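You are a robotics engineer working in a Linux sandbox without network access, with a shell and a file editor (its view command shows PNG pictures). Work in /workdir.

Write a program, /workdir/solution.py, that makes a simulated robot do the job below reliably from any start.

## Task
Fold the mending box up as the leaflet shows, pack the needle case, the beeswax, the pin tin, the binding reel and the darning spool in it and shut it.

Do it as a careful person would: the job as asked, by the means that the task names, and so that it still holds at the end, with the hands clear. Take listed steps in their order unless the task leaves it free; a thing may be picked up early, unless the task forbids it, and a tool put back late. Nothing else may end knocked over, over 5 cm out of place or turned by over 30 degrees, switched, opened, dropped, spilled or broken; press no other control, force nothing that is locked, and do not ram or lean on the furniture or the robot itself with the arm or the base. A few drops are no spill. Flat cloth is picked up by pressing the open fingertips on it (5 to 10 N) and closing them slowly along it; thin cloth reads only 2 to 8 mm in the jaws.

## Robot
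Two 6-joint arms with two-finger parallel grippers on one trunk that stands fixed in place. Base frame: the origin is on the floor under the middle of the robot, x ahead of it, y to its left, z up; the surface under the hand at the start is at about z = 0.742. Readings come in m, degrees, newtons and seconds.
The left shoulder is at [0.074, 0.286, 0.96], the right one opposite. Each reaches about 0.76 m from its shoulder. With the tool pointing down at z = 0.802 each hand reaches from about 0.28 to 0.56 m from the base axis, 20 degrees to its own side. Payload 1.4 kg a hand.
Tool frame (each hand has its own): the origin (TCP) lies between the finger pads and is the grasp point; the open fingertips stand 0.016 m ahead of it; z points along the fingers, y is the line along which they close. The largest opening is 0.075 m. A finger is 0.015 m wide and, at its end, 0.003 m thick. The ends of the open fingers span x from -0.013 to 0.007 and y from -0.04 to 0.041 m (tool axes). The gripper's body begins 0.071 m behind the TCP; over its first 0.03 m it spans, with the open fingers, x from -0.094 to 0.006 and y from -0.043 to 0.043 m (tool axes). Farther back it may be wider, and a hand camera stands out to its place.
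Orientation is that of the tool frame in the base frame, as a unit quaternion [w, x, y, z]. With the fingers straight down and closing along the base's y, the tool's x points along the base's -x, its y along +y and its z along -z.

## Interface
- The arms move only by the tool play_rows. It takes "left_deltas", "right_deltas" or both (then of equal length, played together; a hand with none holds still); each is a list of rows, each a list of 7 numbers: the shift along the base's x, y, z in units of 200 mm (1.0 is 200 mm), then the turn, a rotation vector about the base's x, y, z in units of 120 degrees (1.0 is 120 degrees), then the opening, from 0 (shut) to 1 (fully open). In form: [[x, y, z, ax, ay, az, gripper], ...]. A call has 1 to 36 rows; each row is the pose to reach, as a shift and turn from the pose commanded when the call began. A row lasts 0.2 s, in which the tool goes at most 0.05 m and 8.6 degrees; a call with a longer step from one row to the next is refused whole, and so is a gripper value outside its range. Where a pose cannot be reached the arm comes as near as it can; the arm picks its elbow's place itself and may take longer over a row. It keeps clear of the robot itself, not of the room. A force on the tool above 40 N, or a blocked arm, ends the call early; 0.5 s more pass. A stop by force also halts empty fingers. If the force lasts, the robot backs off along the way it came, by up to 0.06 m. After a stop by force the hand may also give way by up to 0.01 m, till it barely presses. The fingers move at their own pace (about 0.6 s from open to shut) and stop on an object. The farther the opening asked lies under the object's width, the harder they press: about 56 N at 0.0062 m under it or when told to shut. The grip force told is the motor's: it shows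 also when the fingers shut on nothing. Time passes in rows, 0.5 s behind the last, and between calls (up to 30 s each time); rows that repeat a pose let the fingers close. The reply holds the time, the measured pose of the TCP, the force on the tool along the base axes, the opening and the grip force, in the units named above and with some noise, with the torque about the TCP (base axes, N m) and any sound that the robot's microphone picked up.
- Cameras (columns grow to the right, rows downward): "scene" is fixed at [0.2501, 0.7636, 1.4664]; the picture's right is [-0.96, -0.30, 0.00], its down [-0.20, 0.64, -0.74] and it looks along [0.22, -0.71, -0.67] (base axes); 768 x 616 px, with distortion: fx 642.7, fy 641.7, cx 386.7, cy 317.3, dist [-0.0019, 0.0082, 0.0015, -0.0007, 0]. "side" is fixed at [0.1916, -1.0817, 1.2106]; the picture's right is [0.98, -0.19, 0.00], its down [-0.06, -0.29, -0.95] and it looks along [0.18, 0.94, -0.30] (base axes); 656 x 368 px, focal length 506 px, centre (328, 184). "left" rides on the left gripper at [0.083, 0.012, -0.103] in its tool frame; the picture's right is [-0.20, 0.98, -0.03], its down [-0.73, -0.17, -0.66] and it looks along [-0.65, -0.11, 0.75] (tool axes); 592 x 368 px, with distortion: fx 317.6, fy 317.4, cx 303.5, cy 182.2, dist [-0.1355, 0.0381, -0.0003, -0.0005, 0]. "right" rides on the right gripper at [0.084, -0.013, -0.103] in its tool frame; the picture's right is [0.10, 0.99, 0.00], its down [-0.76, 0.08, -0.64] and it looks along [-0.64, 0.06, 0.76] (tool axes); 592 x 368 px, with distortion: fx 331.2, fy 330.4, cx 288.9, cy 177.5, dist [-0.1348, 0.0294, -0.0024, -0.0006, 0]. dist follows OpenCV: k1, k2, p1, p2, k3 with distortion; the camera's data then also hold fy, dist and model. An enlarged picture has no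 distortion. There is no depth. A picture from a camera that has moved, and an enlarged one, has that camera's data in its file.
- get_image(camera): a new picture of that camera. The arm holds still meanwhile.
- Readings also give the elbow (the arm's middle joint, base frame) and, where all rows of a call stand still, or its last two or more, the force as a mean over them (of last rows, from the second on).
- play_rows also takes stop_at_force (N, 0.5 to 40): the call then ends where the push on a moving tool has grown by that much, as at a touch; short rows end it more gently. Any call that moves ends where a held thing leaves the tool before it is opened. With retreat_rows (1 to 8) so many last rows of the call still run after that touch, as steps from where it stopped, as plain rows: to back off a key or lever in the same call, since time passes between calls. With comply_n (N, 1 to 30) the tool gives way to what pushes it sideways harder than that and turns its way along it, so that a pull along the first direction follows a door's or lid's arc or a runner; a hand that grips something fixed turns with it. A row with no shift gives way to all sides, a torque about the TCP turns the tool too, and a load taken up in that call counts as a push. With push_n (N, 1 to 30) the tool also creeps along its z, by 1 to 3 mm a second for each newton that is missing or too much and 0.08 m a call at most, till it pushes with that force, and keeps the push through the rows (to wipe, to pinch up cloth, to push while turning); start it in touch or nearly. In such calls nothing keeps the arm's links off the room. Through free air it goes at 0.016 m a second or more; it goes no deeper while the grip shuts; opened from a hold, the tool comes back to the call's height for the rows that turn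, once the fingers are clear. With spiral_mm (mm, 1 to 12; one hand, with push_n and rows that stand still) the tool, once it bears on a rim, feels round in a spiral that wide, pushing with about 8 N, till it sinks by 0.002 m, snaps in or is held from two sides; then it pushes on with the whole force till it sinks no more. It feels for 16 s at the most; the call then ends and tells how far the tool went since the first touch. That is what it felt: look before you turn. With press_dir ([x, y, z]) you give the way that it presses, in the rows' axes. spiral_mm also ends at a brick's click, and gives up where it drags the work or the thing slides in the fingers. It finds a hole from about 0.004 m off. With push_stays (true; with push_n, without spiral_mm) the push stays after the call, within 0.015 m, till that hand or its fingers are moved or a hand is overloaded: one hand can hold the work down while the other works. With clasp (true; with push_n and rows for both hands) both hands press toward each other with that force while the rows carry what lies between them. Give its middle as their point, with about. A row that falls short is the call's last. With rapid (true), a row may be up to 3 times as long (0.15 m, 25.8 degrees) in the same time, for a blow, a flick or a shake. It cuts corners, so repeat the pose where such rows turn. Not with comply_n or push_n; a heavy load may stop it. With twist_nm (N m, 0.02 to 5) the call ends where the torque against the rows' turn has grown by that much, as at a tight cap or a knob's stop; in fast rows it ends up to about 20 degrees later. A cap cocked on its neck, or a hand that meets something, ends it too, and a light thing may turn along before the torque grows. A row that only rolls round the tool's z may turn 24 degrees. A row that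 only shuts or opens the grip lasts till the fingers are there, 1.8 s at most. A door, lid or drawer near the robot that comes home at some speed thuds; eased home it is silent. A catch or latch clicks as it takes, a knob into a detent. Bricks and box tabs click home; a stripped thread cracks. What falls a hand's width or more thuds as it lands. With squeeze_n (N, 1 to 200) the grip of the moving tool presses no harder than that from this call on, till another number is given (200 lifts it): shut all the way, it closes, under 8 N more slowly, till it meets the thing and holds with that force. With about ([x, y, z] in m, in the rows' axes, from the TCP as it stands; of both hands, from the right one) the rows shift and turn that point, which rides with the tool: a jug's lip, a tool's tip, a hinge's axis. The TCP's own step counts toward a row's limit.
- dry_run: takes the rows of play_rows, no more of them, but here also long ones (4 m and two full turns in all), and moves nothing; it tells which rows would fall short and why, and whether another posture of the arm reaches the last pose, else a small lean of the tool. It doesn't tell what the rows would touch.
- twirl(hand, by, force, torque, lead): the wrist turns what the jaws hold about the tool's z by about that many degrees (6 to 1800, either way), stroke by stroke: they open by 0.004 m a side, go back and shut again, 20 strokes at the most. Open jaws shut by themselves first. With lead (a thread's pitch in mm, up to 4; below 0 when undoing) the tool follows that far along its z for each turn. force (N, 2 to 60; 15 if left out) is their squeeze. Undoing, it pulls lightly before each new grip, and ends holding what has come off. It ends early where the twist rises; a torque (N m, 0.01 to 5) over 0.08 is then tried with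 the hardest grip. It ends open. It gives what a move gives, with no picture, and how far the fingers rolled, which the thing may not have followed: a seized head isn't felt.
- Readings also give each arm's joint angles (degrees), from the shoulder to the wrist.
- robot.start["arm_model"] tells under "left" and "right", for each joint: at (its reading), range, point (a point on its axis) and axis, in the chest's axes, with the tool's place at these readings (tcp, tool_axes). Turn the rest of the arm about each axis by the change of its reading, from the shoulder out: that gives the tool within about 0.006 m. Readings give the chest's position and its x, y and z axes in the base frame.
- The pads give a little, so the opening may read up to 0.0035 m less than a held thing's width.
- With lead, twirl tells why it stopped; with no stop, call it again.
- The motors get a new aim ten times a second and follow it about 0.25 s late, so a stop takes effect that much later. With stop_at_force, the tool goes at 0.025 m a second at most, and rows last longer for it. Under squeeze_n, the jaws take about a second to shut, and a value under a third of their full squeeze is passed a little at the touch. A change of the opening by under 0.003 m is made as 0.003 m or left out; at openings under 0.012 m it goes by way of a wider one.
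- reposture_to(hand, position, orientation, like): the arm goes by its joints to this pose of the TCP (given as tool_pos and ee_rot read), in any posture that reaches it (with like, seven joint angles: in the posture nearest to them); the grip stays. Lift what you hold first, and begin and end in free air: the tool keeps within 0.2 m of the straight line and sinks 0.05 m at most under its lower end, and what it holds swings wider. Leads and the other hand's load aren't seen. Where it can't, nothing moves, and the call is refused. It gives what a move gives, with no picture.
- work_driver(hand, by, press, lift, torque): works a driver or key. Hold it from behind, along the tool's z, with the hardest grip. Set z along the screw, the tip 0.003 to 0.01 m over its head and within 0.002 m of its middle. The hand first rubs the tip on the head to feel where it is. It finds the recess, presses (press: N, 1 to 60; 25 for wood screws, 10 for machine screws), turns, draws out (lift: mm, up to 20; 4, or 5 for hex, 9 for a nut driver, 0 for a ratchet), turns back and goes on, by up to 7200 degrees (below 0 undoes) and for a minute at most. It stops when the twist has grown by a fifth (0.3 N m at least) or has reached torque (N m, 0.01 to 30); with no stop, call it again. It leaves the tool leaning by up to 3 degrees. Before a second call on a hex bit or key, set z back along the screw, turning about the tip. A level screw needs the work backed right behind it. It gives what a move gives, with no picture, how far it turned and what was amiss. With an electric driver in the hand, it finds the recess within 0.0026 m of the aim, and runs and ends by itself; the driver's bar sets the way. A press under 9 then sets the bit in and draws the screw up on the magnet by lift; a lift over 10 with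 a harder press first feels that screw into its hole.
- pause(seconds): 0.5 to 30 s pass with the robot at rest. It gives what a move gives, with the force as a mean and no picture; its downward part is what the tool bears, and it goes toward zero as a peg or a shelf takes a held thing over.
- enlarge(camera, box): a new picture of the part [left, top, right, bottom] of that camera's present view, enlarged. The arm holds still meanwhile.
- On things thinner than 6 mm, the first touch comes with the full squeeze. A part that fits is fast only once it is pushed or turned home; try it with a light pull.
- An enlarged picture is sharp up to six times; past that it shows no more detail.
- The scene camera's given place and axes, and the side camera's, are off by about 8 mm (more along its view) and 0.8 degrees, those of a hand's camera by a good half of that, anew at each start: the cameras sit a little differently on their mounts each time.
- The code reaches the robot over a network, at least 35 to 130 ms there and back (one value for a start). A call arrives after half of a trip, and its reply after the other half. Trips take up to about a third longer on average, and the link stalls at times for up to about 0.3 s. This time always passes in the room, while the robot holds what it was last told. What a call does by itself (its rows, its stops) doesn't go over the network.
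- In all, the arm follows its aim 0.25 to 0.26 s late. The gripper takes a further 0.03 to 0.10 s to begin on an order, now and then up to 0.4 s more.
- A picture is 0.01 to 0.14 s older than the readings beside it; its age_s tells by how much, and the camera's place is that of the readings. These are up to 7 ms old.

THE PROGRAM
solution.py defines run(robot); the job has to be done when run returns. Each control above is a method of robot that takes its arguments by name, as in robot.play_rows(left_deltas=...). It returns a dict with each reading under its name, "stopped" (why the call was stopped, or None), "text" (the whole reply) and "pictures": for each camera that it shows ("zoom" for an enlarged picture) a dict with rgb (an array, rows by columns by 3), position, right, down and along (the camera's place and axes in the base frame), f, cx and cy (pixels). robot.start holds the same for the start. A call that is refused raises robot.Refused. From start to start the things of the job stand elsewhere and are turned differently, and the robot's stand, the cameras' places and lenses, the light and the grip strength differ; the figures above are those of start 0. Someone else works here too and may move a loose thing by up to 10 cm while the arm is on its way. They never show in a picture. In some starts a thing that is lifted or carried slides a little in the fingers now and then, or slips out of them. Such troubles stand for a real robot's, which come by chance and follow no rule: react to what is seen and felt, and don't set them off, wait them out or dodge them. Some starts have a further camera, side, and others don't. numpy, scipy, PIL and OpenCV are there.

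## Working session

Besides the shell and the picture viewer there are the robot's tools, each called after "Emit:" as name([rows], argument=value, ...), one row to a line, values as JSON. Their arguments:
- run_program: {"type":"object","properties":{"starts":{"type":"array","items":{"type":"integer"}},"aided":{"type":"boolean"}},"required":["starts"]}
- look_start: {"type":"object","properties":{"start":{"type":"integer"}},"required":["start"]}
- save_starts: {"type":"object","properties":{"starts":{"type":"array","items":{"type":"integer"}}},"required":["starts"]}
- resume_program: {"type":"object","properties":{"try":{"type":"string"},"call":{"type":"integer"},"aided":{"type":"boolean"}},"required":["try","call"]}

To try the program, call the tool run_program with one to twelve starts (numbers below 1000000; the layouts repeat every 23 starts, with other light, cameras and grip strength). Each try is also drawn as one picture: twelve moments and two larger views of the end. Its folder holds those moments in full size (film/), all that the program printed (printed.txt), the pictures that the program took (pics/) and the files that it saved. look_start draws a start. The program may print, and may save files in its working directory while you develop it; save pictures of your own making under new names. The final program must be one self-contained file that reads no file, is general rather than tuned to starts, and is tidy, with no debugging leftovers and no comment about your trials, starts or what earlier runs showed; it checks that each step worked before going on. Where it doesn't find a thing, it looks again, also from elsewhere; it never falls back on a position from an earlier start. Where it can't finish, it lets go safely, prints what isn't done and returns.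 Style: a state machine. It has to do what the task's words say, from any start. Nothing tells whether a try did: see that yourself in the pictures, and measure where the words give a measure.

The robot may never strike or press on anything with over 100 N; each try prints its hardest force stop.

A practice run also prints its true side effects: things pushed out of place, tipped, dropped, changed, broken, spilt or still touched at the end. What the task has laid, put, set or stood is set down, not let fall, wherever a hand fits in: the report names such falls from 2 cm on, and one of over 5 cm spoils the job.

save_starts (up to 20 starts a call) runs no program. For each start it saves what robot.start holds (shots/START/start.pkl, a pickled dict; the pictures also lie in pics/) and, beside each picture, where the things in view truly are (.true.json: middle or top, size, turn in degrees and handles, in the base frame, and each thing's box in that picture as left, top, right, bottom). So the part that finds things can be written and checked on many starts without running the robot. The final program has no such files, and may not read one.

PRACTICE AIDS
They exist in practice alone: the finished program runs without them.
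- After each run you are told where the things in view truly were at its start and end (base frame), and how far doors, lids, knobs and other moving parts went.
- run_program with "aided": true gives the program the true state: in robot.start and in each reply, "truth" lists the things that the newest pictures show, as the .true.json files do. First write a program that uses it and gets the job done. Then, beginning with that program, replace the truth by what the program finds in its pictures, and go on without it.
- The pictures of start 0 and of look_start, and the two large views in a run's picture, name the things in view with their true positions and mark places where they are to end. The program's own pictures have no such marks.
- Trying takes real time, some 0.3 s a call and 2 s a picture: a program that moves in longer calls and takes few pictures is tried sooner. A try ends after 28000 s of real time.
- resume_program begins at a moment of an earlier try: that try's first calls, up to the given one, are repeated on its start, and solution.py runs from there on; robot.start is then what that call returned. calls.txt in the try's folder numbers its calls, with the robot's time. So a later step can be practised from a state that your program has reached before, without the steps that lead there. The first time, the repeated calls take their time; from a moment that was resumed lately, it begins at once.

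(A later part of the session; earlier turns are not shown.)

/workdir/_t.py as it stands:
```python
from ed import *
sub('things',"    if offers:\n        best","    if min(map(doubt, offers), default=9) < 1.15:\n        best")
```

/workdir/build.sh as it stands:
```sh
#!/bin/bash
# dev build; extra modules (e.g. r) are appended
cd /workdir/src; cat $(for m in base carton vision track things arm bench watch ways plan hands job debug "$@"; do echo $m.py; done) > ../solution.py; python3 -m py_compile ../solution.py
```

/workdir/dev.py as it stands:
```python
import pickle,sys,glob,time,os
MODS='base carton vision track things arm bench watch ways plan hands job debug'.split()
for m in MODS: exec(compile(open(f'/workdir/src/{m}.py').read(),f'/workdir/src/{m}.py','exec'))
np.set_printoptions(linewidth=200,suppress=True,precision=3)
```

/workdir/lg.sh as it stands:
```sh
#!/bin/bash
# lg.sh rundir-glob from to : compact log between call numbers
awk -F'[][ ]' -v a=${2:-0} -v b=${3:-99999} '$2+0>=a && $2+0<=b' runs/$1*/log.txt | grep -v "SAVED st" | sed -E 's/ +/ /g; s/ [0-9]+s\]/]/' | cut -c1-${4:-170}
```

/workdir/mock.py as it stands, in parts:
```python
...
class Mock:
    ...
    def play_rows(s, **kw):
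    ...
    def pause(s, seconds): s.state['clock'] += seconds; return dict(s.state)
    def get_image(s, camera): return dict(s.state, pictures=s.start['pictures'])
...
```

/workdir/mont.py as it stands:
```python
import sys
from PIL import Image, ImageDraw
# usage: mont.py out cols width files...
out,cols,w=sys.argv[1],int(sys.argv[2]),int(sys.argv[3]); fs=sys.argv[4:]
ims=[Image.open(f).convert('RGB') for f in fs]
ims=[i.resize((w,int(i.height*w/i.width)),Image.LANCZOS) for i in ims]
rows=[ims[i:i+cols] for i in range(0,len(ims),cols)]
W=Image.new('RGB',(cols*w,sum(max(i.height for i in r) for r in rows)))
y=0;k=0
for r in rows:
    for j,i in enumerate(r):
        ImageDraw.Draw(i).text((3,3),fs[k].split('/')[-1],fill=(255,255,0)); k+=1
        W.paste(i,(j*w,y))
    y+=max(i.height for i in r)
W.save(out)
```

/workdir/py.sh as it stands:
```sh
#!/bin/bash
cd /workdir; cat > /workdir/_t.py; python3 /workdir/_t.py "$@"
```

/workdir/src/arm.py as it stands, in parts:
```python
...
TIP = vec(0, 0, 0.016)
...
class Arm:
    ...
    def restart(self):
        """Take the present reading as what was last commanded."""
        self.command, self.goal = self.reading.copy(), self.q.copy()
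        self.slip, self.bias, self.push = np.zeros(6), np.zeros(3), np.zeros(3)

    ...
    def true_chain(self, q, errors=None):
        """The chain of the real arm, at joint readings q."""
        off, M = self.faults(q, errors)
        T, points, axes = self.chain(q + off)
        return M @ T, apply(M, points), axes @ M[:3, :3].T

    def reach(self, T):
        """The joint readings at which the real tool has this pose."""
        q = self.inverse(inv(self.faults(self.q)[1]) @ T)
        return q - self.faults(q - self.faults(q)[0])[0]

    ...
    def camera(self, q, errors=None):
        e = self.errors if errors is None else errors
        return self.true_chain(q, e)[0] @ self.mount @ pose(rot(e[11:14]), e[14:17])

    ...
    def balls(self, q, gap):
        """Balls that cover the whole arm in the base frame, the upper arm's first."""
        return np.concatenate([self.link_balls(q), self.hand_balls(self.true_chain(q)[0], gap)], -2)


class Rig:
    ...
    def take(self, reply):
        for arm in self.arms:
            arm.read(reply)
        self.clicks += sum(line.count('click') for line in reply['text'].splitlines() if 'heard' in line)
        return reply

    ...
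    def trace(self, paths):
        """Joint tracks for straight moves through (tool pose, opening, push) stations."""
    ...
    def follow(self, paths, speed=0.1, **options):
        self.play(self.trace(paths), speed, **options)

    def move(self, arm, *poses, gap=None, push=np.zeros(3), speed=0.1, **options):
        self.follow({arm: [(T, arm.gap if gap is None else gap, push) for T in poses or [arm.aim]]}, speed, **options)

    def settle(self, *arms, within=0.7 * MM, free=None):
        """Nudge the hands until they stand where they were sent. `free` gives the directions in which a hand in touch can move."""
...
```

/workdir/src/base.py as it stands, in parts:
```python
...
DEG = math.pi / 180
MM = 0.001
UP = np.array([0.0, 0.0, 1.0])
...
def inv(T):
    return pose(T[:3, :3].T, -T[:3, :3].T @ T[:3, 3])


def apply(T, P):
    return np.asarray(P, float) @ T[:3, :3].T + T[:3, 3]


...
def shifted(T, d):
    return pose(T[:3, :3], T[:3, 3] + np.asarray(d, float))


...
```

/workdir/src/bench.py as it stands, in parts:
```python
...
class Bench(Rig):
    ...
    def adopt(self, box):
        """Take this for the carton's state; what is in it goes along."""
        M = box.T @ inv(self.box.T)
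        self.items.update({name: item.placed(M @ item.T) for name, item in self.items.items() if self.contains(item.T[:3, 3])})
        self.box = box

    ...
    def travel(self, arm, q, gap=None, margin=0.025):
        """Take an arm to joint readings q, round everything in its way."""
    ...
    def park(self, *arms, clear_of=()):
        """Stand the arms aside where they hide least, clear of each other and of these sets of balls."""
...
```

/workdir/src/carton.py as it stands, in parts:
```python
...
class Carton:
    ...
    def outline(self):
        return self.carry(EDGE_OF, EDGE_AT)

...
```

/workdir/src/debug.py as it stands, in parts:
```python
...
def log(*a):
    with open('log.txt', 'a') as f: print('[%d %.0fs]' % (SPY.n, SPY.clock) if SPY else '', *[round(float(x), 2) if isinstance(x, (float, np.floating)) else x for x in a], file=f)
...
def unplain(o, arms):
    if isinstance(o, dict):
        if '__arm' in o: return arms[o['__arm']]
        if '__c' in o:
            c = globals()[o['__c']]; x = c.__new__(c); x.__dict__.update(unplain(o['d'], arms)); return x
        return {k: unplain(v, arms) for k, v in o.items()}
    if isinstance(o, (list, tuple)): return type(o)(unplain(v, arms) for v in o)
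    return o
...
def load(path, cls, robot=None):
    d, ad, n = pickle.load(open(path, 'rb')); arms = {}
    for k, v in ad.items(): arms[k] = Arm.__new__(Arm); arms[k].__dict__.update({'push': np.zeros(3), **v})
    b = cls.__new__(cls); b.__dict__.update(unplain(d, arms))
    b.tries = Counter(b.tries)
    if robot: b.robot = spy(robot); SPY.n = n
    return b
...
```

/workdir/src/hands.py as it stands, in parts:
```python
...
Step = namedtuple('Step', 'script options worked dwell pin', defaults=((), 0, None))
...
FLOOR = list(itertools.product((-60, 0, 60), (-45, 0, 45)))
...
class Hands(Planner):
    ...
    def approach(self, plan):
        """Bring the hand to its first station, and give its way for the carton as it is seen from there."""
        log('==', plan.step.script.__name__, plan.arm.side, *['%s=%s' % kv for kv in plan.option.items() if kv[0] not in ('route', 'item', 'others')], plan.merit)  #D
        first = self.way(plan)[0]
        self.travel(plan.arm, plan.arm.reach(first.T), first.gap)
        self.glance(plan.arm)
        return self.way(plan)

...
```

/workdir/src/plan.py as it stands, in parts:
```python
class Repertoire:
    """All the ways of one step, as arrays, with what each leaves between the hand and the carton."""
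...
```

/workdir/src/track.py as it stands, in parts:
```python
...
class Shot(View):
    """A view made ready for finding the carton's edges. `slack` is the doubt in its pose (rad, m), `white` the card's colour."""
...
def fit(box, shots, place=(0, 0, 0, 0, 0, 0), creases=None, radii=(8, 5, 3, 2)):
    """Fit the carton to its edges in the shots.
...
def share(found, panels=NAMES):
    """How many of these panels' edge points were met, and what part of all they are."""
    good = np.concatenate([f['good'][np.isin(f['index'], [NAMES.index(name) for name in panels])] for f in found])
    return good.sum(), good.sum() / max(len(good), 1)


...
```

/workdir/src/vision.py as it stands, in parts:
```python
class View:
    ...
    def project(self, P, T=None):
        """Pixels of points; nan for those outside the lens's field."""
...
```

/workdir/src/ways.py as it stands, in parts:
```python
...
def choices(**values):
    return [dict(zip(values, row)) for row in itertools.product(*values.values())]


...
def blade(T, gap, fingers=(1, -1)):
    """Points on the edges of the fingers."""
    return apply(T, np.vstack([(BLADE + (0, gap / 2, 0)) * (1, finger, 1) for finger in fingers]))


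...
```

```bash
cd /workdir && grep -n "def restart" -A6 src/arm.py; grep -n "def read" -A12 src/arm.py; cat > src/p.py <<'EOF'

def run(robot):
    b = load('/workdir/runs/057_start236/ck_raise_side.pkl', Job, robot)
    b.take(b.robot.pause(seconds=0.5))
    for a in b.arms: a.restart()
    b.adopt(unplain(pickle.load(open('/workdir/runs/057_start236/look_0174.pkl', 'rb'))['got'], {}))
    b.robot.r.play_rows(left_deltas=[[0,0,0,0,0,0,1]], right_deltas=[[0,0,0,0,0,0,1]])
    plan = b.plan(Repertoire(b.box, Step(ear_lift, choices(ear=['rearR'], flip=[-1], follow=[0.35]), ['rearR'], pin=(20, FLOOR))))
    arm, other, step = plan.arm, b.other(plan.arm), plan.step
    b.park(arm, clear_of=[other.balls(other.reach(plan.pin), 0.0)])
    b.travel(other, other.reach(shifted(plan.pin, 0.04 * UP)), 0.0)
    b.move(other, shifted(plan.pin, 0.004 * UP), speed=0.05)
    b.move(other, push=-step.pin[0] * UP)
    way = b.approach(plan)
    for s in way[1:]:
        if s.phase == 'meet' and not s.push.any(): b.settle(arm)
        b.follow({arm: [(s.T, s.gap, s.push)]}, 0.03)
        b.robot.get_image(camera=arm.side)
        trace(b, arm, s); log('q', arm.q / DEG, 'goal', arm.goal / DEG, 'bias', arm.bias / MM)
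EOF
./build.sh p
```

```text
59:    def restart(self):
60-        """Take the present reading as what was last commanded."""
61-        self.command, self.goal = self.reading.copy(), self.q.copy()
62-        self.slip, self.bias, self.push = np.zeros(6), np.zeros(3), np.zeros(3)
63-
64-    def chain(self, q):
65-        """Tool pose, and a point and the axis of each joint, of the ideal arm."""
51:    def read(self, reply):
52-        if self.side + '_tool_pos' in reply:
53-            w, x, y, z = reply[self.side + '_ee_rot']
54-            self.reading = pose(Rot.from_quat([x, y, z, w]).as_matrix(), reply[self.side + '_tool_pos'])
55-            self.q = self.inverse(self.reading)
56-            self.force = np.array(reply.get(self.side + '_mean force', reply[self.side + '_contact_force']))
57-            self.width = reply[self.side + '_grip_width']
58-
59-    def restart(self):
60-        """Take the present reading as what was last commanded."""
61-        self.command, self.goal = self.reading.copy(), self.q.copy()
62-        self.slip, self.bias, self.push = np.zeros(6), np.zeros(3), np.zeros(3)
63-
```

Emit:
resume_program(try="057_start236", call=174, aided=true)

```text
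start 236: the program ran to its end; ended at 353 s after 47 calls; force stops 0; side effects: pb box is still touched; picture: runs/058_start236/film.png
truly, at the start (base frame, m): mending box middle [0.344, 0.243, 0.74], turned -102.0 degrees; needle case middle [0.4, -0.188, 0.756], turned -132.0 degrees; mending box inside top [0.346, 0.243, 0.742], turned -102.0 degrees; beeswax middle [0.408, -0.084, 0.757], turned 165.0 degrees; pin tin middle [0.487, -0.129, 0.758], turned 168.0 degrees; binding reel middle [0.539, -0.154, 0.758], turned -106.0 degrees; darning spool middle [0.471, -0.178, 0.763], turned -79.0 degrees; mending box right side middle [0.32, 0.133, 0.74], turned to 0.0 degrees (shut 90.0, open 0.0); mending box right front ear middle [0.222, 0.154, 0.74], turned to -0.0 degrees (shut 90.0, open 0.0); mending box front wall middle [0.248, 0.264, 0.74], turned to -0.0 degrees (shut 90.0, open 0.0); mending box right back ear middle [0.416, 0.112, 0.74], turned to 0.0 degrees (shut 90.0, open 0.0); mending box wall top middle [0.224, 0.27, 0.74], turned to -0.0 degrees (shut 90.0, open 0.0); mending box inner wall middle [0.2, 0.275, 0.74], turned to 0.0 degrees (shut 90.0, open 0.0); mending box back wall middle [0.44, 0.223, 0.74], turned to -0.0 degrees (shut 90.0, open 0.0); mending box left side middle [0.368, 0.354, 0.74], turned to 0.0 degrees (shut 90.0, open 0.0); mending box left front ear middle [0.27, 0.375, 0.74], turned to -0.0 degrees (shut 90.0, open 0.0)
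truly, at the end (base frame, m): mending box middle [0.332, 0.202, 0.74], turned -57.0 degrees; needle case middle [0.4, -0.188, 0.756], turned -132.0 degrees; mending box inside top [0.334, 0.203, 0.742], turned -57.0 degrees; beeswax middle [0.408, -0.084, 0.757], turned 165.0 degrees; pin tin middle [0.487, -0.129, 0.758], turned 168.0 degrees; binding reel middle [0.539, -0.154, 0.758], turned -106.0 degrees; darning spool middle [0.471, -0.178, 0.763], turned -79.0 degrees; mending box right front ear middle [0.31, 0.052, 0.74], turned to 0.2 degrees (shut 90.0, open 0.0); mending box front wall middle [0.25, 0.148, 0.74], turned to 0.0 degrees (shut 90.0, open 0.0); mending box right side middle [0.394, 0.107, 0.74], turned to 0.0 degrees (shut 90.0, open 0.0); mending box wall top middle [0.229, 0.134, 0.74], turned to 0.0 degrees (shut 90.0, open 0.0); mending box right back ear middle [0.476, 0.161, 0.74], turned to 0.0 degrees (shut 90.0, open 0.0); mending box inner wall middle [0.209, 0.121, 0.74], turned to 0.0 degrees (shut 90.0, open 0.0); mending box right lid wing middle [0.551, 0.222, 0.741], turned to 1.1 degrees (shut 90.0, open 0.0); mending box back wall middle [0.414, 0.256, 0.74], turned to 0.0 degrees (shut 90.0, open 0.0); mending box left side middle [0.281, 0.28, 0.762], turned to 86.2 degrees (shut 90.0, open 0.0)
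truly, parts that move: mending box right side turns from 90 (shut) to 0 (open) degrees: 0 at the start, 0 to 1.2 on the way, 0 at the end; mending box right front ear turns from 90 (shut) to 0 (open) degrees: -0 at the start, -0 to 0.2 on the way, 0.2 at the end; mending box front wall turns from 90 (shut) to 0 (open) degrees: -0 at the start, -0.2 to -0 on the way, 0 at the end; mending box right back ear turns from 90 (shut) to 0 (open) degrees: 0 at the start, 0 to 3.5 on the way, 0 at the end; mending box wall top turns from 90 (shut) to 0 (open) degrees: -0 at the start, -0 to -0 on the way, 0 at the end; mending box inner wall turns from 90 (shut) to 0 (open) degrees: 0 at the start, 0 to 0 on the way, 0 at the end; mending box back wall turns from 90 (shut) to 0 (open) degrees: -0 at the start, -0.2 to 3.8 on the way, 0 at the end; mending box left side turns from 90 (shut) to 0 (open) degrees: 0 at the start, 0 to 145.1 on the way, 86.2 at the end
```

```bash
cd /workdir && ./lg.sh 058 0 999 220; ls runs/058_start236/pics | head -40; cat pic.py
```

```text
[80] == ear_lift left ear=rearR flip=-1 follow=0.35 0.84
[84] glance 667 0.92 ERR 1.4mm 0.7 
[87] . near err [0.06 0.07 0.7 ] F 0.0 w 29.6 
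[87] q [ 19.21 58.97 65.26 54.25 84.25 -39.85] goal [ 19.06 59.46 64.54 54.86 83.89 -39.95] bias [0. 0. 0.]
[94] . meet err [1.08 0.05 5.05] F 0.0 w 29.6 
[94] q [ 19.29 59.47 65.37 53.52 84.23 -39.92] goal [ 19.07 60.34 64.99 53.53 83.89 -39.95] bias [ 0.35 1.71 -1.41]
[97] . meet err [2.18 3. 4.3 ] F 4.0 w 29.6 
[97] q [ 19.5 58.53 67.24 51.77 84.1 -39.4 ] goal [ 19.55 59.54 66.56 52.7 83.84 -39.47] bias [ 0.35 1.71 -1.41]
[100] . meet err [1.79 0.74 3.93] F 5.3 w 29.9 
[100] q [ 19.68 58.32 67.78 51.7 83.81 -39.23] goal [ 19.64 59.39 66.87 52.54 83.83 -39.37] bias [ 0.35 1.71 -1.41]
[103] . lift err [ -3.59 -18.15 -1.65] F 3.5 w 29.6 rearR=0/10
[103] q [ 21.81 55.74 72.61 50.57 85.11 -37.02] goal [ 20.77 56.03 71.17 49.33 86.58 -38.01] bias [ 0.35 1.71 -1.41]
[106] . lift err [ -6.6 -21.4 -7.63] F 3.5 w 29.6 rearR=0/22
[106] q [ 23.05 52.88 77.22 47.55 87.21 -35.46] goal [ 22.38 52.17 76.2 45.65 90.03 -36.27] bias [ 0.35 1.71 -1.41]
[109] . lift err [ -7.52 -19.96 -9.81] F 3.5 w 29.6 rearR=0/36
[109] q [ 25.19 48.98 82.64 43.45 91.49 -33.34] goal [ 24.61 48. 81.81 41.55 94.22 -34.07] bias [ 0.35 1.71 -1.41]
[112] . lift err [ -7.16 -17.09 -12.05] F 3.5 w 29.6 rearR=0/52
[112] q [ 28.16 44.85 88.92 38.15 96.83 -30.76] goal [ 27.62 43.86 87.81 37.12 99.25 -31.3 ] bias [ 0.35 1.71 -1.41]
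[115] . lift err [ -6.87 -14.07 -13.64] F 3.5 w 29.6 rearR=0/68
[115] q [ 31.51 41.82 94.22 33.53 102.48 -27.52] goal [ 31.06 40.6 93.25 32.96 104.56 -28.27] bias [ 0.35 1.71 -1.41]
[118] . leave err [ 0.67 0.6 -1.4 ] F 0.0 w 29.6 rearR=0/32
[118] q [ 29.94 39.43 90.63 36.19 104.73 -29.67] goal [ 29.82 39.34 90.36 36.81 104.42 -29.53] bias [ 0.35 1.71 -1.41]
[121] . leave err [ 0.03 1.57 -0.96] F 0.0 w 29.6 rearR=0/32
[121] q [ 29.8 37.43 88.99 39.68 104.81 -29.83] goal [ 29.8 37.53 88.48 40.5 104.42 -29.55] bias [ 0.35 1.71 -1.41]
206_zoom.json
206_zoom.png
215_zoom.json
215_zoom.png
216_zoom.json
216_zoom.png
217_left.json
217_left.png
220_left.json
220_left.png
221_scene.json
221_scene.png
227_left.json
227_left.png
228_scene.json
228_scene.png
230_left.json
230_left.png
231_scene.json
231_scene.png
233_left.json
233_left.png
234_scene.json
234_scene.png
236_left.json
236_left.png
237_scene.json
237_scene.png
239_left.json
239_left.png
240_scene.json
240_scene.png
242_left.json
242_left.png
243_scene.json
243_scene.png
245_left.json
245_left.png
246_scene.json
246_scene.png
"""pic.py run scale calls... : montage of the pictures taken at these calls"""
import sys,glob,cv2,numpy as np
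d=glob.glob('runs/%s*'%sys.argv[1])[0]; k=float(sys.argv[2]); want=list(map(int,sys.argv[3:]))
pc=[int(c[0]) for c in map(str.split,open(d+'/calls.txt')) if c[-1] in('get_image','enlarge')]
P=sorted(glob.glob(d+'/pics/*.png'),key=lambda p:int(p.split('/')[-1].split('_')[0])); n=min(len(P),len(pc)); P,pc=P[-n:],pc[-n:]
I=[]
for w in want:
    j=int(np.argmin(np.abs(np.array(pc)-w))); im=cv2.imread(P[j]); s=k*700/im.shape[1]; im=cv2.resize(im,(int(k*700),int(im.shape[0]*s)))
    cv2.putText(im,str(pc[j]),(4,16),0,.5,(0,255,255)); I.append(im)
h=max(i.shape[0] for i in I); I=[np.pad(i,((0,h-i.shape[0]),(0,0),(0,0))) for i in I]; c=min(len(I),max(1,int(2.2/k))); I+=[0*I[0]]*(-len(I)%c)
cv2.imwrite('/tmp/m.png',np.vstack([np.hstack(I[i:i+c]) for i in range(0,len(I),c)]))
```

```bash
cd /workdir && P=runs/058_start236/pics; python3 mont.py /tmp/m.png 2 700 $P/220_left.png $P/227_left.png $P/233_left.png $P/236_left.png
```

```text
(no output)
```

View /tmp/m.png

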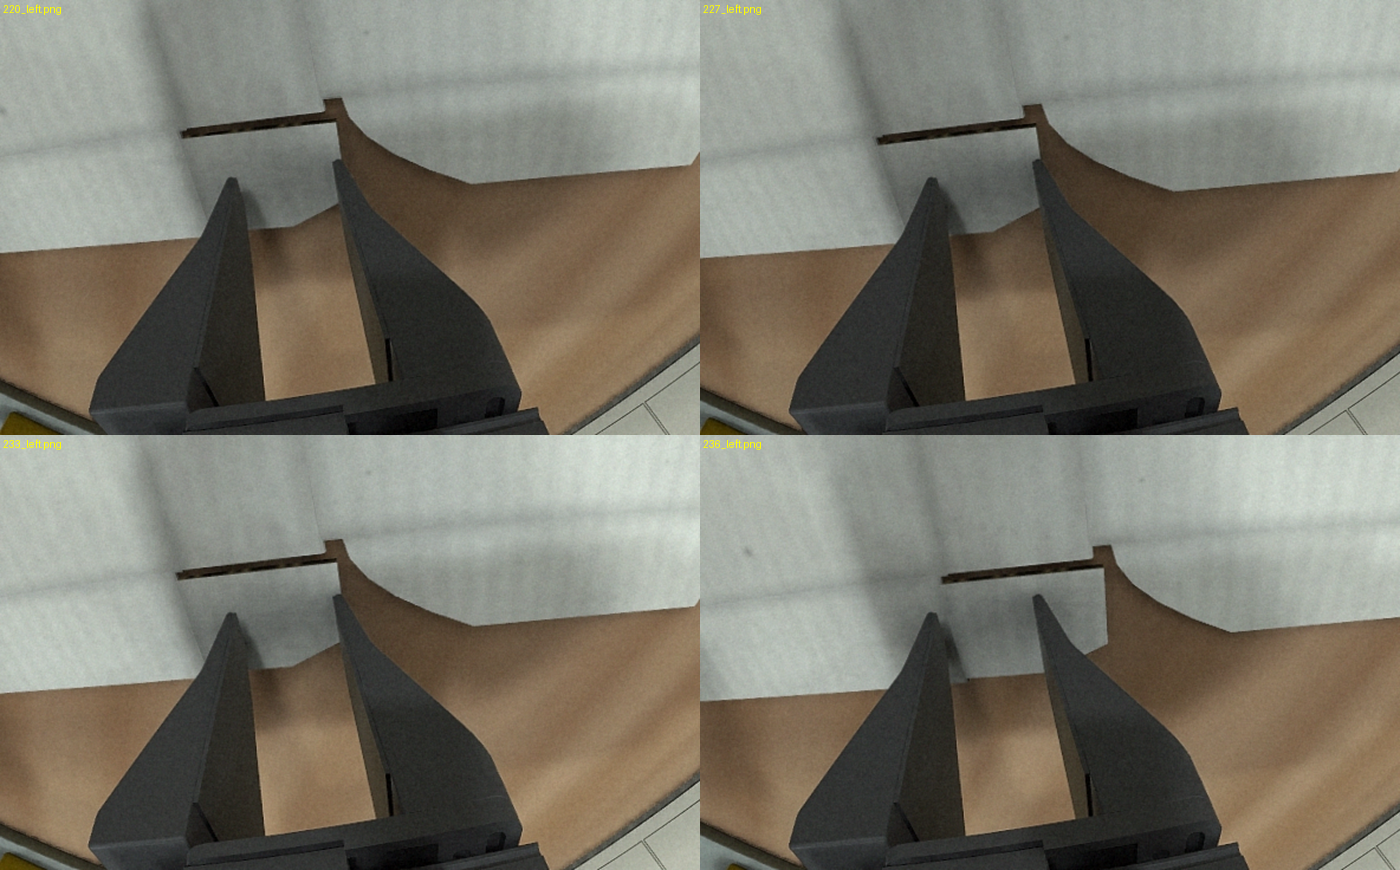

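```bash
cd /workdir && sed -n '1,/^class Rig/p' src/arm.py | head -150
```

```text
# ---------------------------------------------------------------------------------------------
# The arms
# ---------------------------------------------------------------------------------------------

OPEN = 0.075
TIP = vec(0, 0, 0.016)
JOINTS = [0, 1, 3, 4, 5, 6]
LINKS, FINGERS, PADS = 16, 50, 36  # how many balls cover the arm's links, the fingers, and their front halves
FRICTION = vec(0.13, 0.22, 0.22, 0.15, 0.15, 0.18) * DEG
STIFFNESS = vec(80, 80, 80, 10, 10, 10)
MOST_LEAN = vec(10, 10, 10, 19, 22, 22) * DEG  # a joint that is sent much farther than it can go counts as blocked
GIVE = 0.45 * MM  # how far the fingertips yield to each newton without the readings showing it
# What calibration finds: joint zeros, mount tilt, mount shift, camera turn, camera shift, wrist give.
ERROR_USUAL = np.r_[np.zeros(6), 0, -1.2 * DEG, np.zeros(9), 0.4 * DEG]
ERROR_SPREAD = np.r_[vec(1.5, 1.5, 1.2, 2.5, 2.5, 3, 0.3, 0.4) * DEG, [0.015] * 3, [0.4 * DEG] * 3, [0.005] * 3, 0.15 * DEG]


def tip_at(R, tip):
    """Tool pose with the point between the fingertips at `tip`."""
    return pose(R, np.asarray(tip, float) - R @ TIP)


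def slanted(out, angle):
    """Direction at this angle from the vertical toward `out`."""
    return out * np.sin(angle)[..., None] + UP * np.cos(angle)[..., None]


class Arm:
    """One arm: its joints, the errors of its readings, and what it was last told. Takes arrays of postures."""

    def __init__(self, side, start):
        model, chest = start['arm_model'][side], np.array(start['chest position'])
        at, p = np.array(model['at'])[JOINTS] * DEG, np.array(model['point'])[JOINTS] + chest
        self.side, self.mirror = side, -np.sign(model['axis'][0][2])
        self.low, self.high = (np.array(model['range'])[JOINTS] + (1.5, -1.5)).T * DEG
        self.low[[2, 4]], self.high[4] = (27 * DEG, 12 * DEG), 168 * DEG
        self.base, out = vec(*p[0, :2], p[1, 2]), level_axes(-self.mirror * at[0])[0]
        self.lengths = np.linalg.norm([p[1] - self.base, p[2] - p[1], p[3] - p[2], np.cross(p[4] - p[3], model['axis'][JOINTS[4]])], axis=1)
        self.crank = at[1] + at[2] - math.atan2((p[3] - p[2]) @ out, (p[3] - p[2])[2])
        self.hand = np.zeros(3)
        self.hand = apply(inv(self.chain(at)[0]), model['tcp'] + chest)
        self.errors = ERROR_USUAL.copy()
        self.read(start)
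        self.mount = inv(self.reading) @ View(start['pictures'][side]).T
        self.shape = self.hand_shape()
        self.gap = min(self.width, OPEN)
        self.restart()

    def read(self, reply):
        if self.side + '_tool_pos' in reply:
            w, x, y, z = reply[self.side + '_ee_rot']
            self.reading = pose(Rot.from_quat([x, y, z, w]).as_matrix(), reply[self.side + '_tool_pos'])
            self.q = self.inverse(self.reading)
            self.force = np.array(reply.get(self.side + '_mean force', reply[self.side + '_contact_force']))
            self.width = reply[self.side + '_grip_width']

    def restart(self):
        """Take the present reading as what was last commanded."""
        self.command, self.goal = self.reading.copy(), self.q.copy()
        self.slip, self.bias, self.push = np.zeros(6), np.zeros(3), np.zeros(3)

    def chain(self, q):
        """Tool pose, and a point and the axis of each joint, of the ideal arm."""
        q, m = np.moveaxis(q, -1, 0), self.mirror
        out, across = level_axes(-m * q[0])
        pitch = q[1] + q[2] + q[3]
        ahead, over = slanted(out, pitch), slanted(out, pitch - math.pi / 2)
        links = [0 * out, out, slanted(out, q[1]), slanted(out, q[1] + q[2] - self.crank), ahead, 0 * out]
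        points = self.base + np.cumsum(np.stack(links, -2) * np.r_[0, self.lengths, 0][:, None], -2)
        z = ahead * np.sin(q[4])[..., None] - m * across * np.cos(q[4])[..., None]
        x = m * np.cross(z, over) * np.sin(q[5])[..., None] - over * np.cos(q[5])[..., None]
        T = np.zeros(z.shape[:-1] + (4, 4)) + np.eye(4)
        T[..., :3, :3] = np.stack([x, np.cross(z, x), z], -1)
        T[..., :3, 3] = points[..., 5, :] + T[..., :3, :3] @ self.hand
        return T, points, np.stack([0 * out - m * UP, across, across, across, m * over, -m * z], -2)

    def inverse(self, T):
        """The ideal arm's joints for a tool pose; the elbow comes out straight where it is too far."""
        x, z, m = T[..., :3, 0], T[..., :3, 2], self.mirror
        wrist = T[..., :3, 3] - T[..., :3, :3] @ self.hand - self.base
        yaw = np.arctan2(wrist[..., 1], wrist[..., 0])
        out, across = level_axes(yaw)
        pitch = np.arctan2((z * out).sum(-1), z[..., 2]) % (2 * math.pi)
        over = slanted(out, pitch - math.pi / 2)
        shoulder, upper, fore, last = self.lengths
        r, h = (wrist * out).sum(-1) - shoulder - last * np.sin(pitch), wrist[..., 2] - last * np.cos(pitch)
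        elbow = np.arccos(np.clip((r * r + h * h - upper ** 2 - fore ** 2) / (2 * upper * fore), -1, 1))
        rise = np.arctan2(r, h) - np.arctan2(fore * np.sin(elbow), upper + fore * np.cos(elbow))
        return np.stack([-m * yaw, rise, elbow + self.crank, pitch - rise - elbow - self.crank, np.arccos(np.clip(-m * (z * across).sum(-1), -1, 1)),
                         np.arctan2(m * (x * np.cross(z, over)).sum(-1), -(x * over).sum(-1))], -1)

    def faults(self, q, errors=None):
        """By how much the real joints differ from their readings, and the real mount from the ideal one."""
        e = self.errors if errors is None else errors
        pitch, load = q[..., 1:4].sum(-1), np.zeros(q.shape)
        load[..., 3], load[..., 4] = 1.3 * np.sin(pitch), -0.55 * np.cos(q[..., 4]) * np.cos(pitch)
        return e[:6] + e[17] * load + 0.08 * DEG * np.tanh(load / 0.05), shifted(turn_about(self.base - 0.04 * UP, vec(e[6], e[7], 0), 1), e[8:11])

    def true_chain(self, q, errors=None):
        """The chain of the real arm, at joint readings q."""
        off, M = self.faults(q, errors)
        T, points, axes = self.chain(q + off)
        return M @ T, apply(M, points), axes @ M[:3, :3].T

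    def reach(self, T):
        """The joint readings at which the real tool has this pose."""
        q = self.inverse(inv(self.faults(self.q)[1]) @ T)
        return q - self.faults(q - self.faults(q)[0])[0]

    def spare(self, q):
        """How far the joints are from their limits."""
        return np.minimum(q - self.low, self.high - q).min(-1)

    def camera(self, q, errors=None):
        e = self.errors if errors is None else errors
        return self.true_chain(q, e)[0] @ self.mount @ pose(rot(e[11:14]), e[14:17])

    @property
    def T(self):
        return self.true_chain(self.q)[0]

    @property
    def aim(self):
        return self.true_chain(self.goal)[0]

    @property
    def tip(self):
        return apply(self.T, TIP)

    def lean(self, q, push):
        """How far each joint must be sent beyond q for the fingertips to push with this force."""
        T, points, axes = self.chain(q)
        tip = T[..., :3, :3] @ TIP + T[..., :3, 3]
        return (np.cross(axes, tip[..., None, :] - points) * push[..., None, :]).sum(-1) / STIFFNESS

    def hand_shape(self):
        """Balls that cover the shut hand: x, y, z and radius in the tool frame, and which way each goes as it opens."""
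        balls = []
        for back, radius, across in ((2, 2, (4, 0, -5)), (8, 2.5, (4, -3, -10)), (16, 3, (3, -6, -15)), (25, 4, (2, -9, -20)),
                                     (36, 6, (0, -13, -26)), (49, 9, (-3, -18, -33)), (63, 12, (-6, -25, -44)),
                                     (79, 14, (-8, -32, -56, -80))):
            balls += [(x, m * radius, 16 - back, radius, m) for x in across for m in (1, -1)]
        balls += [(x, y, -82, 13, 0) for x in (-6, -31, -57, -82) for y in (-31, 0, 31)]
        balls += [(-44, 0, z, 31, 0) for z in (-112, -140, -168)] + [(-80, 0, -103, 14, 0)]
        lens = self.mount[:3, 3] / MM - 12 * self.mount[:3, 2]
        balls += [(*(lens + t * (vec(-16, 0, -122) - lens)), 18 if t == 0 else 8, 0) for t in np.arange(0, 1, 0.17)]
        return np.array(balls) * (MM, MM, MM, MM, 0.5)
```

```bash
cd /workdir && cat src/vision.py; sed -n '1,140p' src/track.py
```

```text
class View:
    """A picture with its lens and the camera's pose (x right, y down, z along)."""

    def __init__(self, pic):
        self.rgb = np.asarray(pic['rgb'])
        self.h, self.w = self.rgb.shape[:2]
        axes = np.column_stack([pic['right'], pic['down'], pic['along']])
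        self.T = pose(Rot.from_matrix(axes).as_matrix(), pic['position'])
        self.f = vec(pic['f'], pic.get('fy', pic['f']))
        self.c = vec(pic['cx'], pic['cy']) - 0.5
        self.dist = np.array(pic.get('dist', np.zeros(5)), float)

    def project(self, P, T=None):
        """Pixels of points; nan for those outside the lens's field."""
        T = self.T if T is None else T
        Q = (np.asarray(P, float) - T[:3, 3]) @ T[:3, :3]
        z = np.where(Q[..., 2] > 0.01, Q[..., 2], np.nan)
        x, y = Q[..., 0] / z, Q[..., 1] / z
        k1, k2, p1, p2, k3 = self.dist
        r = x * x + y * y
        g = np.where(r < 2.5, 1 + r * (k1 + r * (k2 + r * k3)), np.nan)
        u = x * g + 2 * p1 * x * y + p2 * (r + 2 * x * x)
        v = y * g + p1 * (r + 2 * y * y) + 2 * p2 * x * y
        return np.stack([u, v], -1) * self.f + self.c

    def rays(self, U):
        K = np.array([[self.f[0], 0, self.c[0]], [0, self.f[1], self.c[1]], [0, 0, 1]])
        xy = cv2.undistortPoints(np.asarray(U, float).reshape(-1, 1, 2), K, self.dist).reshape(-1, 2)
        return np.c_[xy, np.ones(len(xy))] @ self.T[:3, :3].T

    def inside(self, U, margin=3):
        return (U[..., 0] > margin) & (U[..., 0] < self.w - 1 - margin) & (U[..., 1] > margin) & (U[..., 1] < self.h - 1 - margin)


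def sample(image, U):
    """Bilinear values of an image at pixels of any shape; 0 outside."""
    flat = np.nan_to_num(U.reshape(-1, 2), nan=-9).astype(np.float32)
    n = len(flat)
    flat = np.vstack([flat, np.zeros((1024 - n % 1024, 2), np.float32)]).reshape(-1, 1024, 2)
    out = cv2.remap(image, flat, None, cv2.INTER_LINEAR)
    return out.reshape((-1,) + image.shape[2:])[:n].reshape(U.shape[:-1] + image.shape[2:])


def behind(balls, P, eye):
    """Which points lie behind one of the balls."""
    centre, radius = balls[:, :3] - eye, balls[:, 3] + 3 * MM
    keep = np.linalg.norm(centre, axis=1) > radius + 0.02
    centre, radius = centre[keep], radius[keep]
    far = np.linalg.norm(P - eye, axis=1, keepdims=True)
    t = (P - eye) / far @ centre.T
    return (((centre ** 2).sum(1) - t ** 2 < radius ** 2) & (t > 0) & (t < far + radius)).any(1)


class Shot(View):
    """A view made ready for finding the carton's edges. `slack` is the doubt in its pose (rad, m), `white` the card's colour."""

    def __init__(self, pic, T=None, balls=np.zeros((0, 4)), slack=(0.1 * DEG, 0.5 * MM), white=None):
        super().__init__(pic)
        self.T = self.T if T is None else T
        self.balls, self.slack, self.white = balls, np.repeat(slack, 3), white
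        self.colour = cv2.GaussianBlur(self.rgb.astype(np.float32), (0, 0), 0.8)
        self.pale = self.colour @ np.float32([0, 0.3, 0.7])
        bright = self.colour.max(2)
        dark = (bright < 0.36 * np.percentile(bright, 90)).astype(np.uint8)
        size = max(9, int(self.f[0] / 160) | 1)
        self.dark = cv2.dilate(cv2.erode(dark, np.ones((size + 6, size + 6))), np.ones((size + 18, size + 18)))

    def shows(self, P, T):
        U = self.project(P, T)
        return self.inside(U, 6) & (sample(self.dark, U) == 0) & ~behind(self.balls, P, T[:3, 3])

    def card_colour(self, blank):
        P = apply(blank.T, np.mgrid[-80:81:10, -150:281:10, 1:2].reshape(3, -1).T * MM)
        return np.percentile(sample(self.colour, self.project(P[self.shows(P, self.T)])), 60, axis=0)

    def edges(self, box, T, masked=True):
        """The edges in sight: panel numbers, flat points, pixels, outward normals, and whether it must get darker outward."""
        eye, R = T[:3, 3], box.stack[EDGE_OF, :3, :3]
        toward = np.einsum('nij,ni->nj', R, eye - box.outline())
        toward /= np.linalg.norm(toward, axis=1, keepdims=True)
        facing = np.sign(((eye - box.stack[:, :3, 3]) * box.stack[:, :3, 2]).sum(1))
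        slant = (toward * EDGE_OUT).sum(1, keepdims=True)
        rim = (EDGE_OUT * toward[:, 2:] - UP * slant) / np.hypot(slant, toward[:, 2:])
        flat = EDGE_AT + facing[EDGE_OF, None] * np.where(IS_CUT[:, None], UP, rim) * THICK / 2
        P, out = box.carry(EDGE_OF, flat), np.einsum('nij,nj->ni', R, EDGE_OUT)
        U = self.project(P, T)
        t = self.project(P + np.cross(R[:, :, 2], out) * MM, T) - U
        length = np.linalg.norm(t, axis=1)
        n = t[:, ::-1] * (1, -1) / (length[:, None] + 1e-9)
        n *= np.sign((n * (self.project(P + out * MM, T) - U)).sum(1))[:, None]
        darker = IS_CUT & ((slant[:, 0] > 0.25) | (P[:, 2] < box.T[2, 3] + 5 * MM))
        ok = (IS_CUT | (facing != facing[PARENT])[EDGE_OF]) & (length > 0.25 * MM * self.f[0] / np.linalg.norm(P - eye, axis=1))
        if masked:
            ok &= self.shows(P, T)
        ok[ok] = ~box.hides(eye, P[ok], EDGE_OF[ok])
        return EDGE_OF[ok], flat[ok], U[ok], n[ok], darker[ok]

    def contrast(self, U, n, darker, offsets):
        """The step in colour across an edge, at each offset along its normal, and the brightness there."""
        steps = np.r_[offsets[0] - 0.5, offsets, offsets[-1] + 0.5]
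        C = sample(self.colour, U[:, None] + n[:, None] * steps[None, :, None])
        D = C[:, :-2] - C[:, 2:]
        D = np.where(darker[:, None], D @ vec(0, 0.3, 0.7), np.abs(D).max(2))
        D[(C[:, :-2].min(2) == 0) | (C[:, 2:].min(2) == 0)] = 0
        return D, C[:, 1:-1].mean(2) + 20

    def match(self, box, T, radius):
        """For each edge point in sight the nearest strong edge of the picture."""
        index, flat, U, n, darker = self.edges(box, T)
        s = np.arange(-radius, radius + 0.1, 0.5)
        D, level = self.contrast(U, n, darker, s)
        i, j = np.arange(len(U)), np.clip((np.sqrt(np.maximum(D, 0)) * (1 - 0.5 * (s / radius) ** 2)).argmax(1), 1, len(s) - 2)
        for _ in range(3):
            j = np.clip(j + np.stack([D[i, j - 1], D[i, j] + 1e-6, D[i, j + 1]]).argmax(0) - 1, 1, len(s) - 2)
        a, b, c = D[i, j - 1], D[i, j], D[i, j + 1]
        offset = s[j] + 0.5 * np.clip(0.5 * (a - c) / np.minimum(a - 2 * b + c, -1e-6), -1, 1)
        return dict(index=index, flat=flat, pixel=U + n * offset[:, None], normal=n, strong=b > 0.025 * level[i, j])

    def misses(self, box, T, found):
        return np.nan_to_num(((self.project(box.carry(found['index'], found['flat']), T) - found['pixel']) * found['normal']).sum(1), nan=9)

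    @cached_property
    def grain(self):
        """For each pixel, how plainly an edge runs near it, as a vector at twice the angle of the edge's normal."""
        L = cv2.GaussianBlur(np.log(self.colour + 12), (0, 0), 1.6)
        L = np.dstack([L[..., 2] - L[..., 0], 0.6 * L[..., 1]])
        g = (cv2.Sobel(L, -1, 1, 0) + 1j * cv2.Sobel(L, -1, 0, 1)) / 8
        V = (g ** 2).sum(2) / ((np.abs(g) ** 2).sum(2) + 0.015 ** 2) * (1 - self.dark)
        return cv2.GaussianBlur(np.dstack([V.real, V.imag]).astype(np.float32), (0, 0), 2)

    def backing(self, U, n):
        """From -1 to 1, how well the picture bears out edges with these pixels and normals."""
        return (sample(self.grain, U) * np.stack([n[:, 0] ** 2 - n[:, 1] ** 2, 2 * n[:, 0] * n[:, 1]], 1)).sum(-1)

    def swing_onto(self, box, span):
        """The turn of the camera, within `span` degrees, that best lays the flat blank on the picture."""
        b = cv2.GaussianBlur(np.log(self.pale + 12), (0, 0), 3)
        G = np.dstack([cv2.Sobel(b, -1, 1, 0), cv2.Sobel(b, -1, 0, 1)]) / 8
        G = (G / (np.linalg.norm(G, axis=2, keepdims=True) + 0.02) * (1 - self.dark[..., None])).astype(np.float32)
        index, flat, _, n, _ = self.edges(box, self.T)
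        P, n = box.carry(index, flat)[::2], n[::2]
        steps = np.arange(-span, span + 0.1, 4.5 / self.f[0] / DEG)
        turns = np.array(list(itertools.product(steps, steps, np.linspace(-span, span, 9))))
        R = Rot.from_rotvec(turns * DEG).as_matrix()
        score = -(sample(G, self.project(apply(inv(self.T), P) @ R, np.eye(4))) * n).sum((1, 2))
        return self.T @ pose(R[score.argmax()])


Fit = namedtuple('Fit', 'box poses found doubt')


def fit(box, shots, place=(0, 0, 0, 0, 0, 0), creases=None, radii=(8, 5, 3, 2)):
    """Fit the carton to its edges in the shots.

    `place` is the doubt in its pose (turns, then shifts, in its own axes) and `creases` that in each free angle.
    Gives the carton, the cameras' poses, for each shot the edges that were looked for, marked 'good' where met,
    and the doubt that is left in each crease (degrees) and in the floor's place (mm).
    """
    creases = creases or {}
    spread = np.r_[place, list(creases.values()), np.concatenate([shot.slack for shot in shots])]
    own = 6 + len(creases)

    def carton(x):
        x = x * spread
        return Carton(box.T @ pose(rot(x[:3]), x[3:6]), {**box.angles, **{c: box[c] + d for c, d in zip(creases, x[6:own])}})

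    def cameras(x):
        return [shot.T @ pose(rot(c[:3]), c[3:]) for shot, c in zip(shots, (x * spread)[own:].reshape(-1, 6))]

    def misses(model, poses):
        return np.concatenate([shot.misses(model, T, f) for shot, T, f in zip(shots, poses, found)])

    x, free = np.zeros(len(spread)), np.where(spread > 0)[0]
    for radius in radii:
        model, poses = carton(x), cameras(x)
        found = [shot.match(model, T, radius) for shot, T in zip(shots, poses)]
        strong = np.concatenate([f['strong'] for f in found])
        r = misses(model, poses)
        nudged = [(k, x + 1e-3 * np.eye(len(x))[k]) for k in free]
        J = np.array([(misses(carton(y), poses) if k < own else misses(model, cameras(y))) - r for k, y in nudged]).T / 1e-3
        step = np.zeros(len(free))
```

```bash
cd /workdir && ./build.sh && cat t7.py | head -30; ./py.sh <<'EOF'
from dev import *
import json, glob
from PIL import Image
b = load('runs/057_start236/ck_raise_side.pkl', Job)
arm = b.left
q = np.array([19.29,59.47,65.37,53.52,84.23,-39.92])*DEG
pic = json.load(open('runs/058_start236/pics/227_left.json')); pic['rgb']=np.array(Image.open('runs/058_start236/pics/227_left.png').convert('RGB'))
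s = Shot(pic, arm.camera(q), arm.balls(q,0.03), (1*DEG, 8*MM))
box = unplain(pickle.load(open('runs/058_start236/look_0084.pkl','rb'))['got'],{})
r = fit(box,[s],radii=(20,14,8,5,3,2))
T = arm.true_chain(q)[0]
tip = apply(T,TIP)
print(share(r.found), (apply(r.poses[0]@inv(s.T), tip)-tip)@box.T[:3,:3]/MM)
im = cv2.resize(pic['rgb'][...,::-1].copy(),None,fx=2,fy=2)
for P,c,TT in ((box.outline(),(0,0,255),s.T),(box.outline(),(0,255,0),r.poses[0]),(blade(T,0.0296),(0,255,255),s.T)):
    for u in s.project(P,TT):
        if np.isfinite(u).all(): cv2.circle(im,tuple(int(v) for v in u*2+.5),1,c,-1)
cv2.imwrite('/tmp/m.png',im)
EOF
```

```text
from dev import *
def look(p):
    d=pickle.load(open(p,'rb')); sh=[]
    for s in d.pop('shots'):
        s['d']['rgb']=cv2.imdecode(s['d']['rgb'],1); v=unplain(s,{}); keep=dict(v.__dict__)
        v.colour = cv2.GaussianBlur(v.rgb.astype(np.float32), (0, 0), 0.8); v.pale = v.colour @ np.float32([0, 0.3, 0.7]); bright = v.colour.max(2)
        dark = (bright < 0.36 * np.percentile(bright, 90)).astype(np.uint8); size = max(9, int(v.f[0] / 160) | 1)
        v.dark = cv2.dilate(cv2.erode(dark, np.ones((size + 6, size + 6))), np.ones((size + 18, size + 18))); sh.append(v)
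    return unplain(d,{}),sh
if __name__=='__main__':
  for p in sys.argv[1:]:
    d,sh=look(p); t=time.time(); g=d['guess'].bent(); r=find_carton(g,sh,.032,12,d['worked']); tr=d['true']
    print(p[-8:-4],len(sh),'%.0fs'%(time.time()-t),'%d %.2f'%share(r.found),'%.1fmm'%(apart(tr.T,r.box.T)[0]/MM),{k:round(r.box[k]) for k in ('back','lid','flap','wingL','wingR')},[k for k in r.box.loose if in_doubt(r,sh,k,k in d['worked'])])
(np.int64(75), np.float64(0.9615384615384616)) [-2.84  -7.885 -1.323]
```

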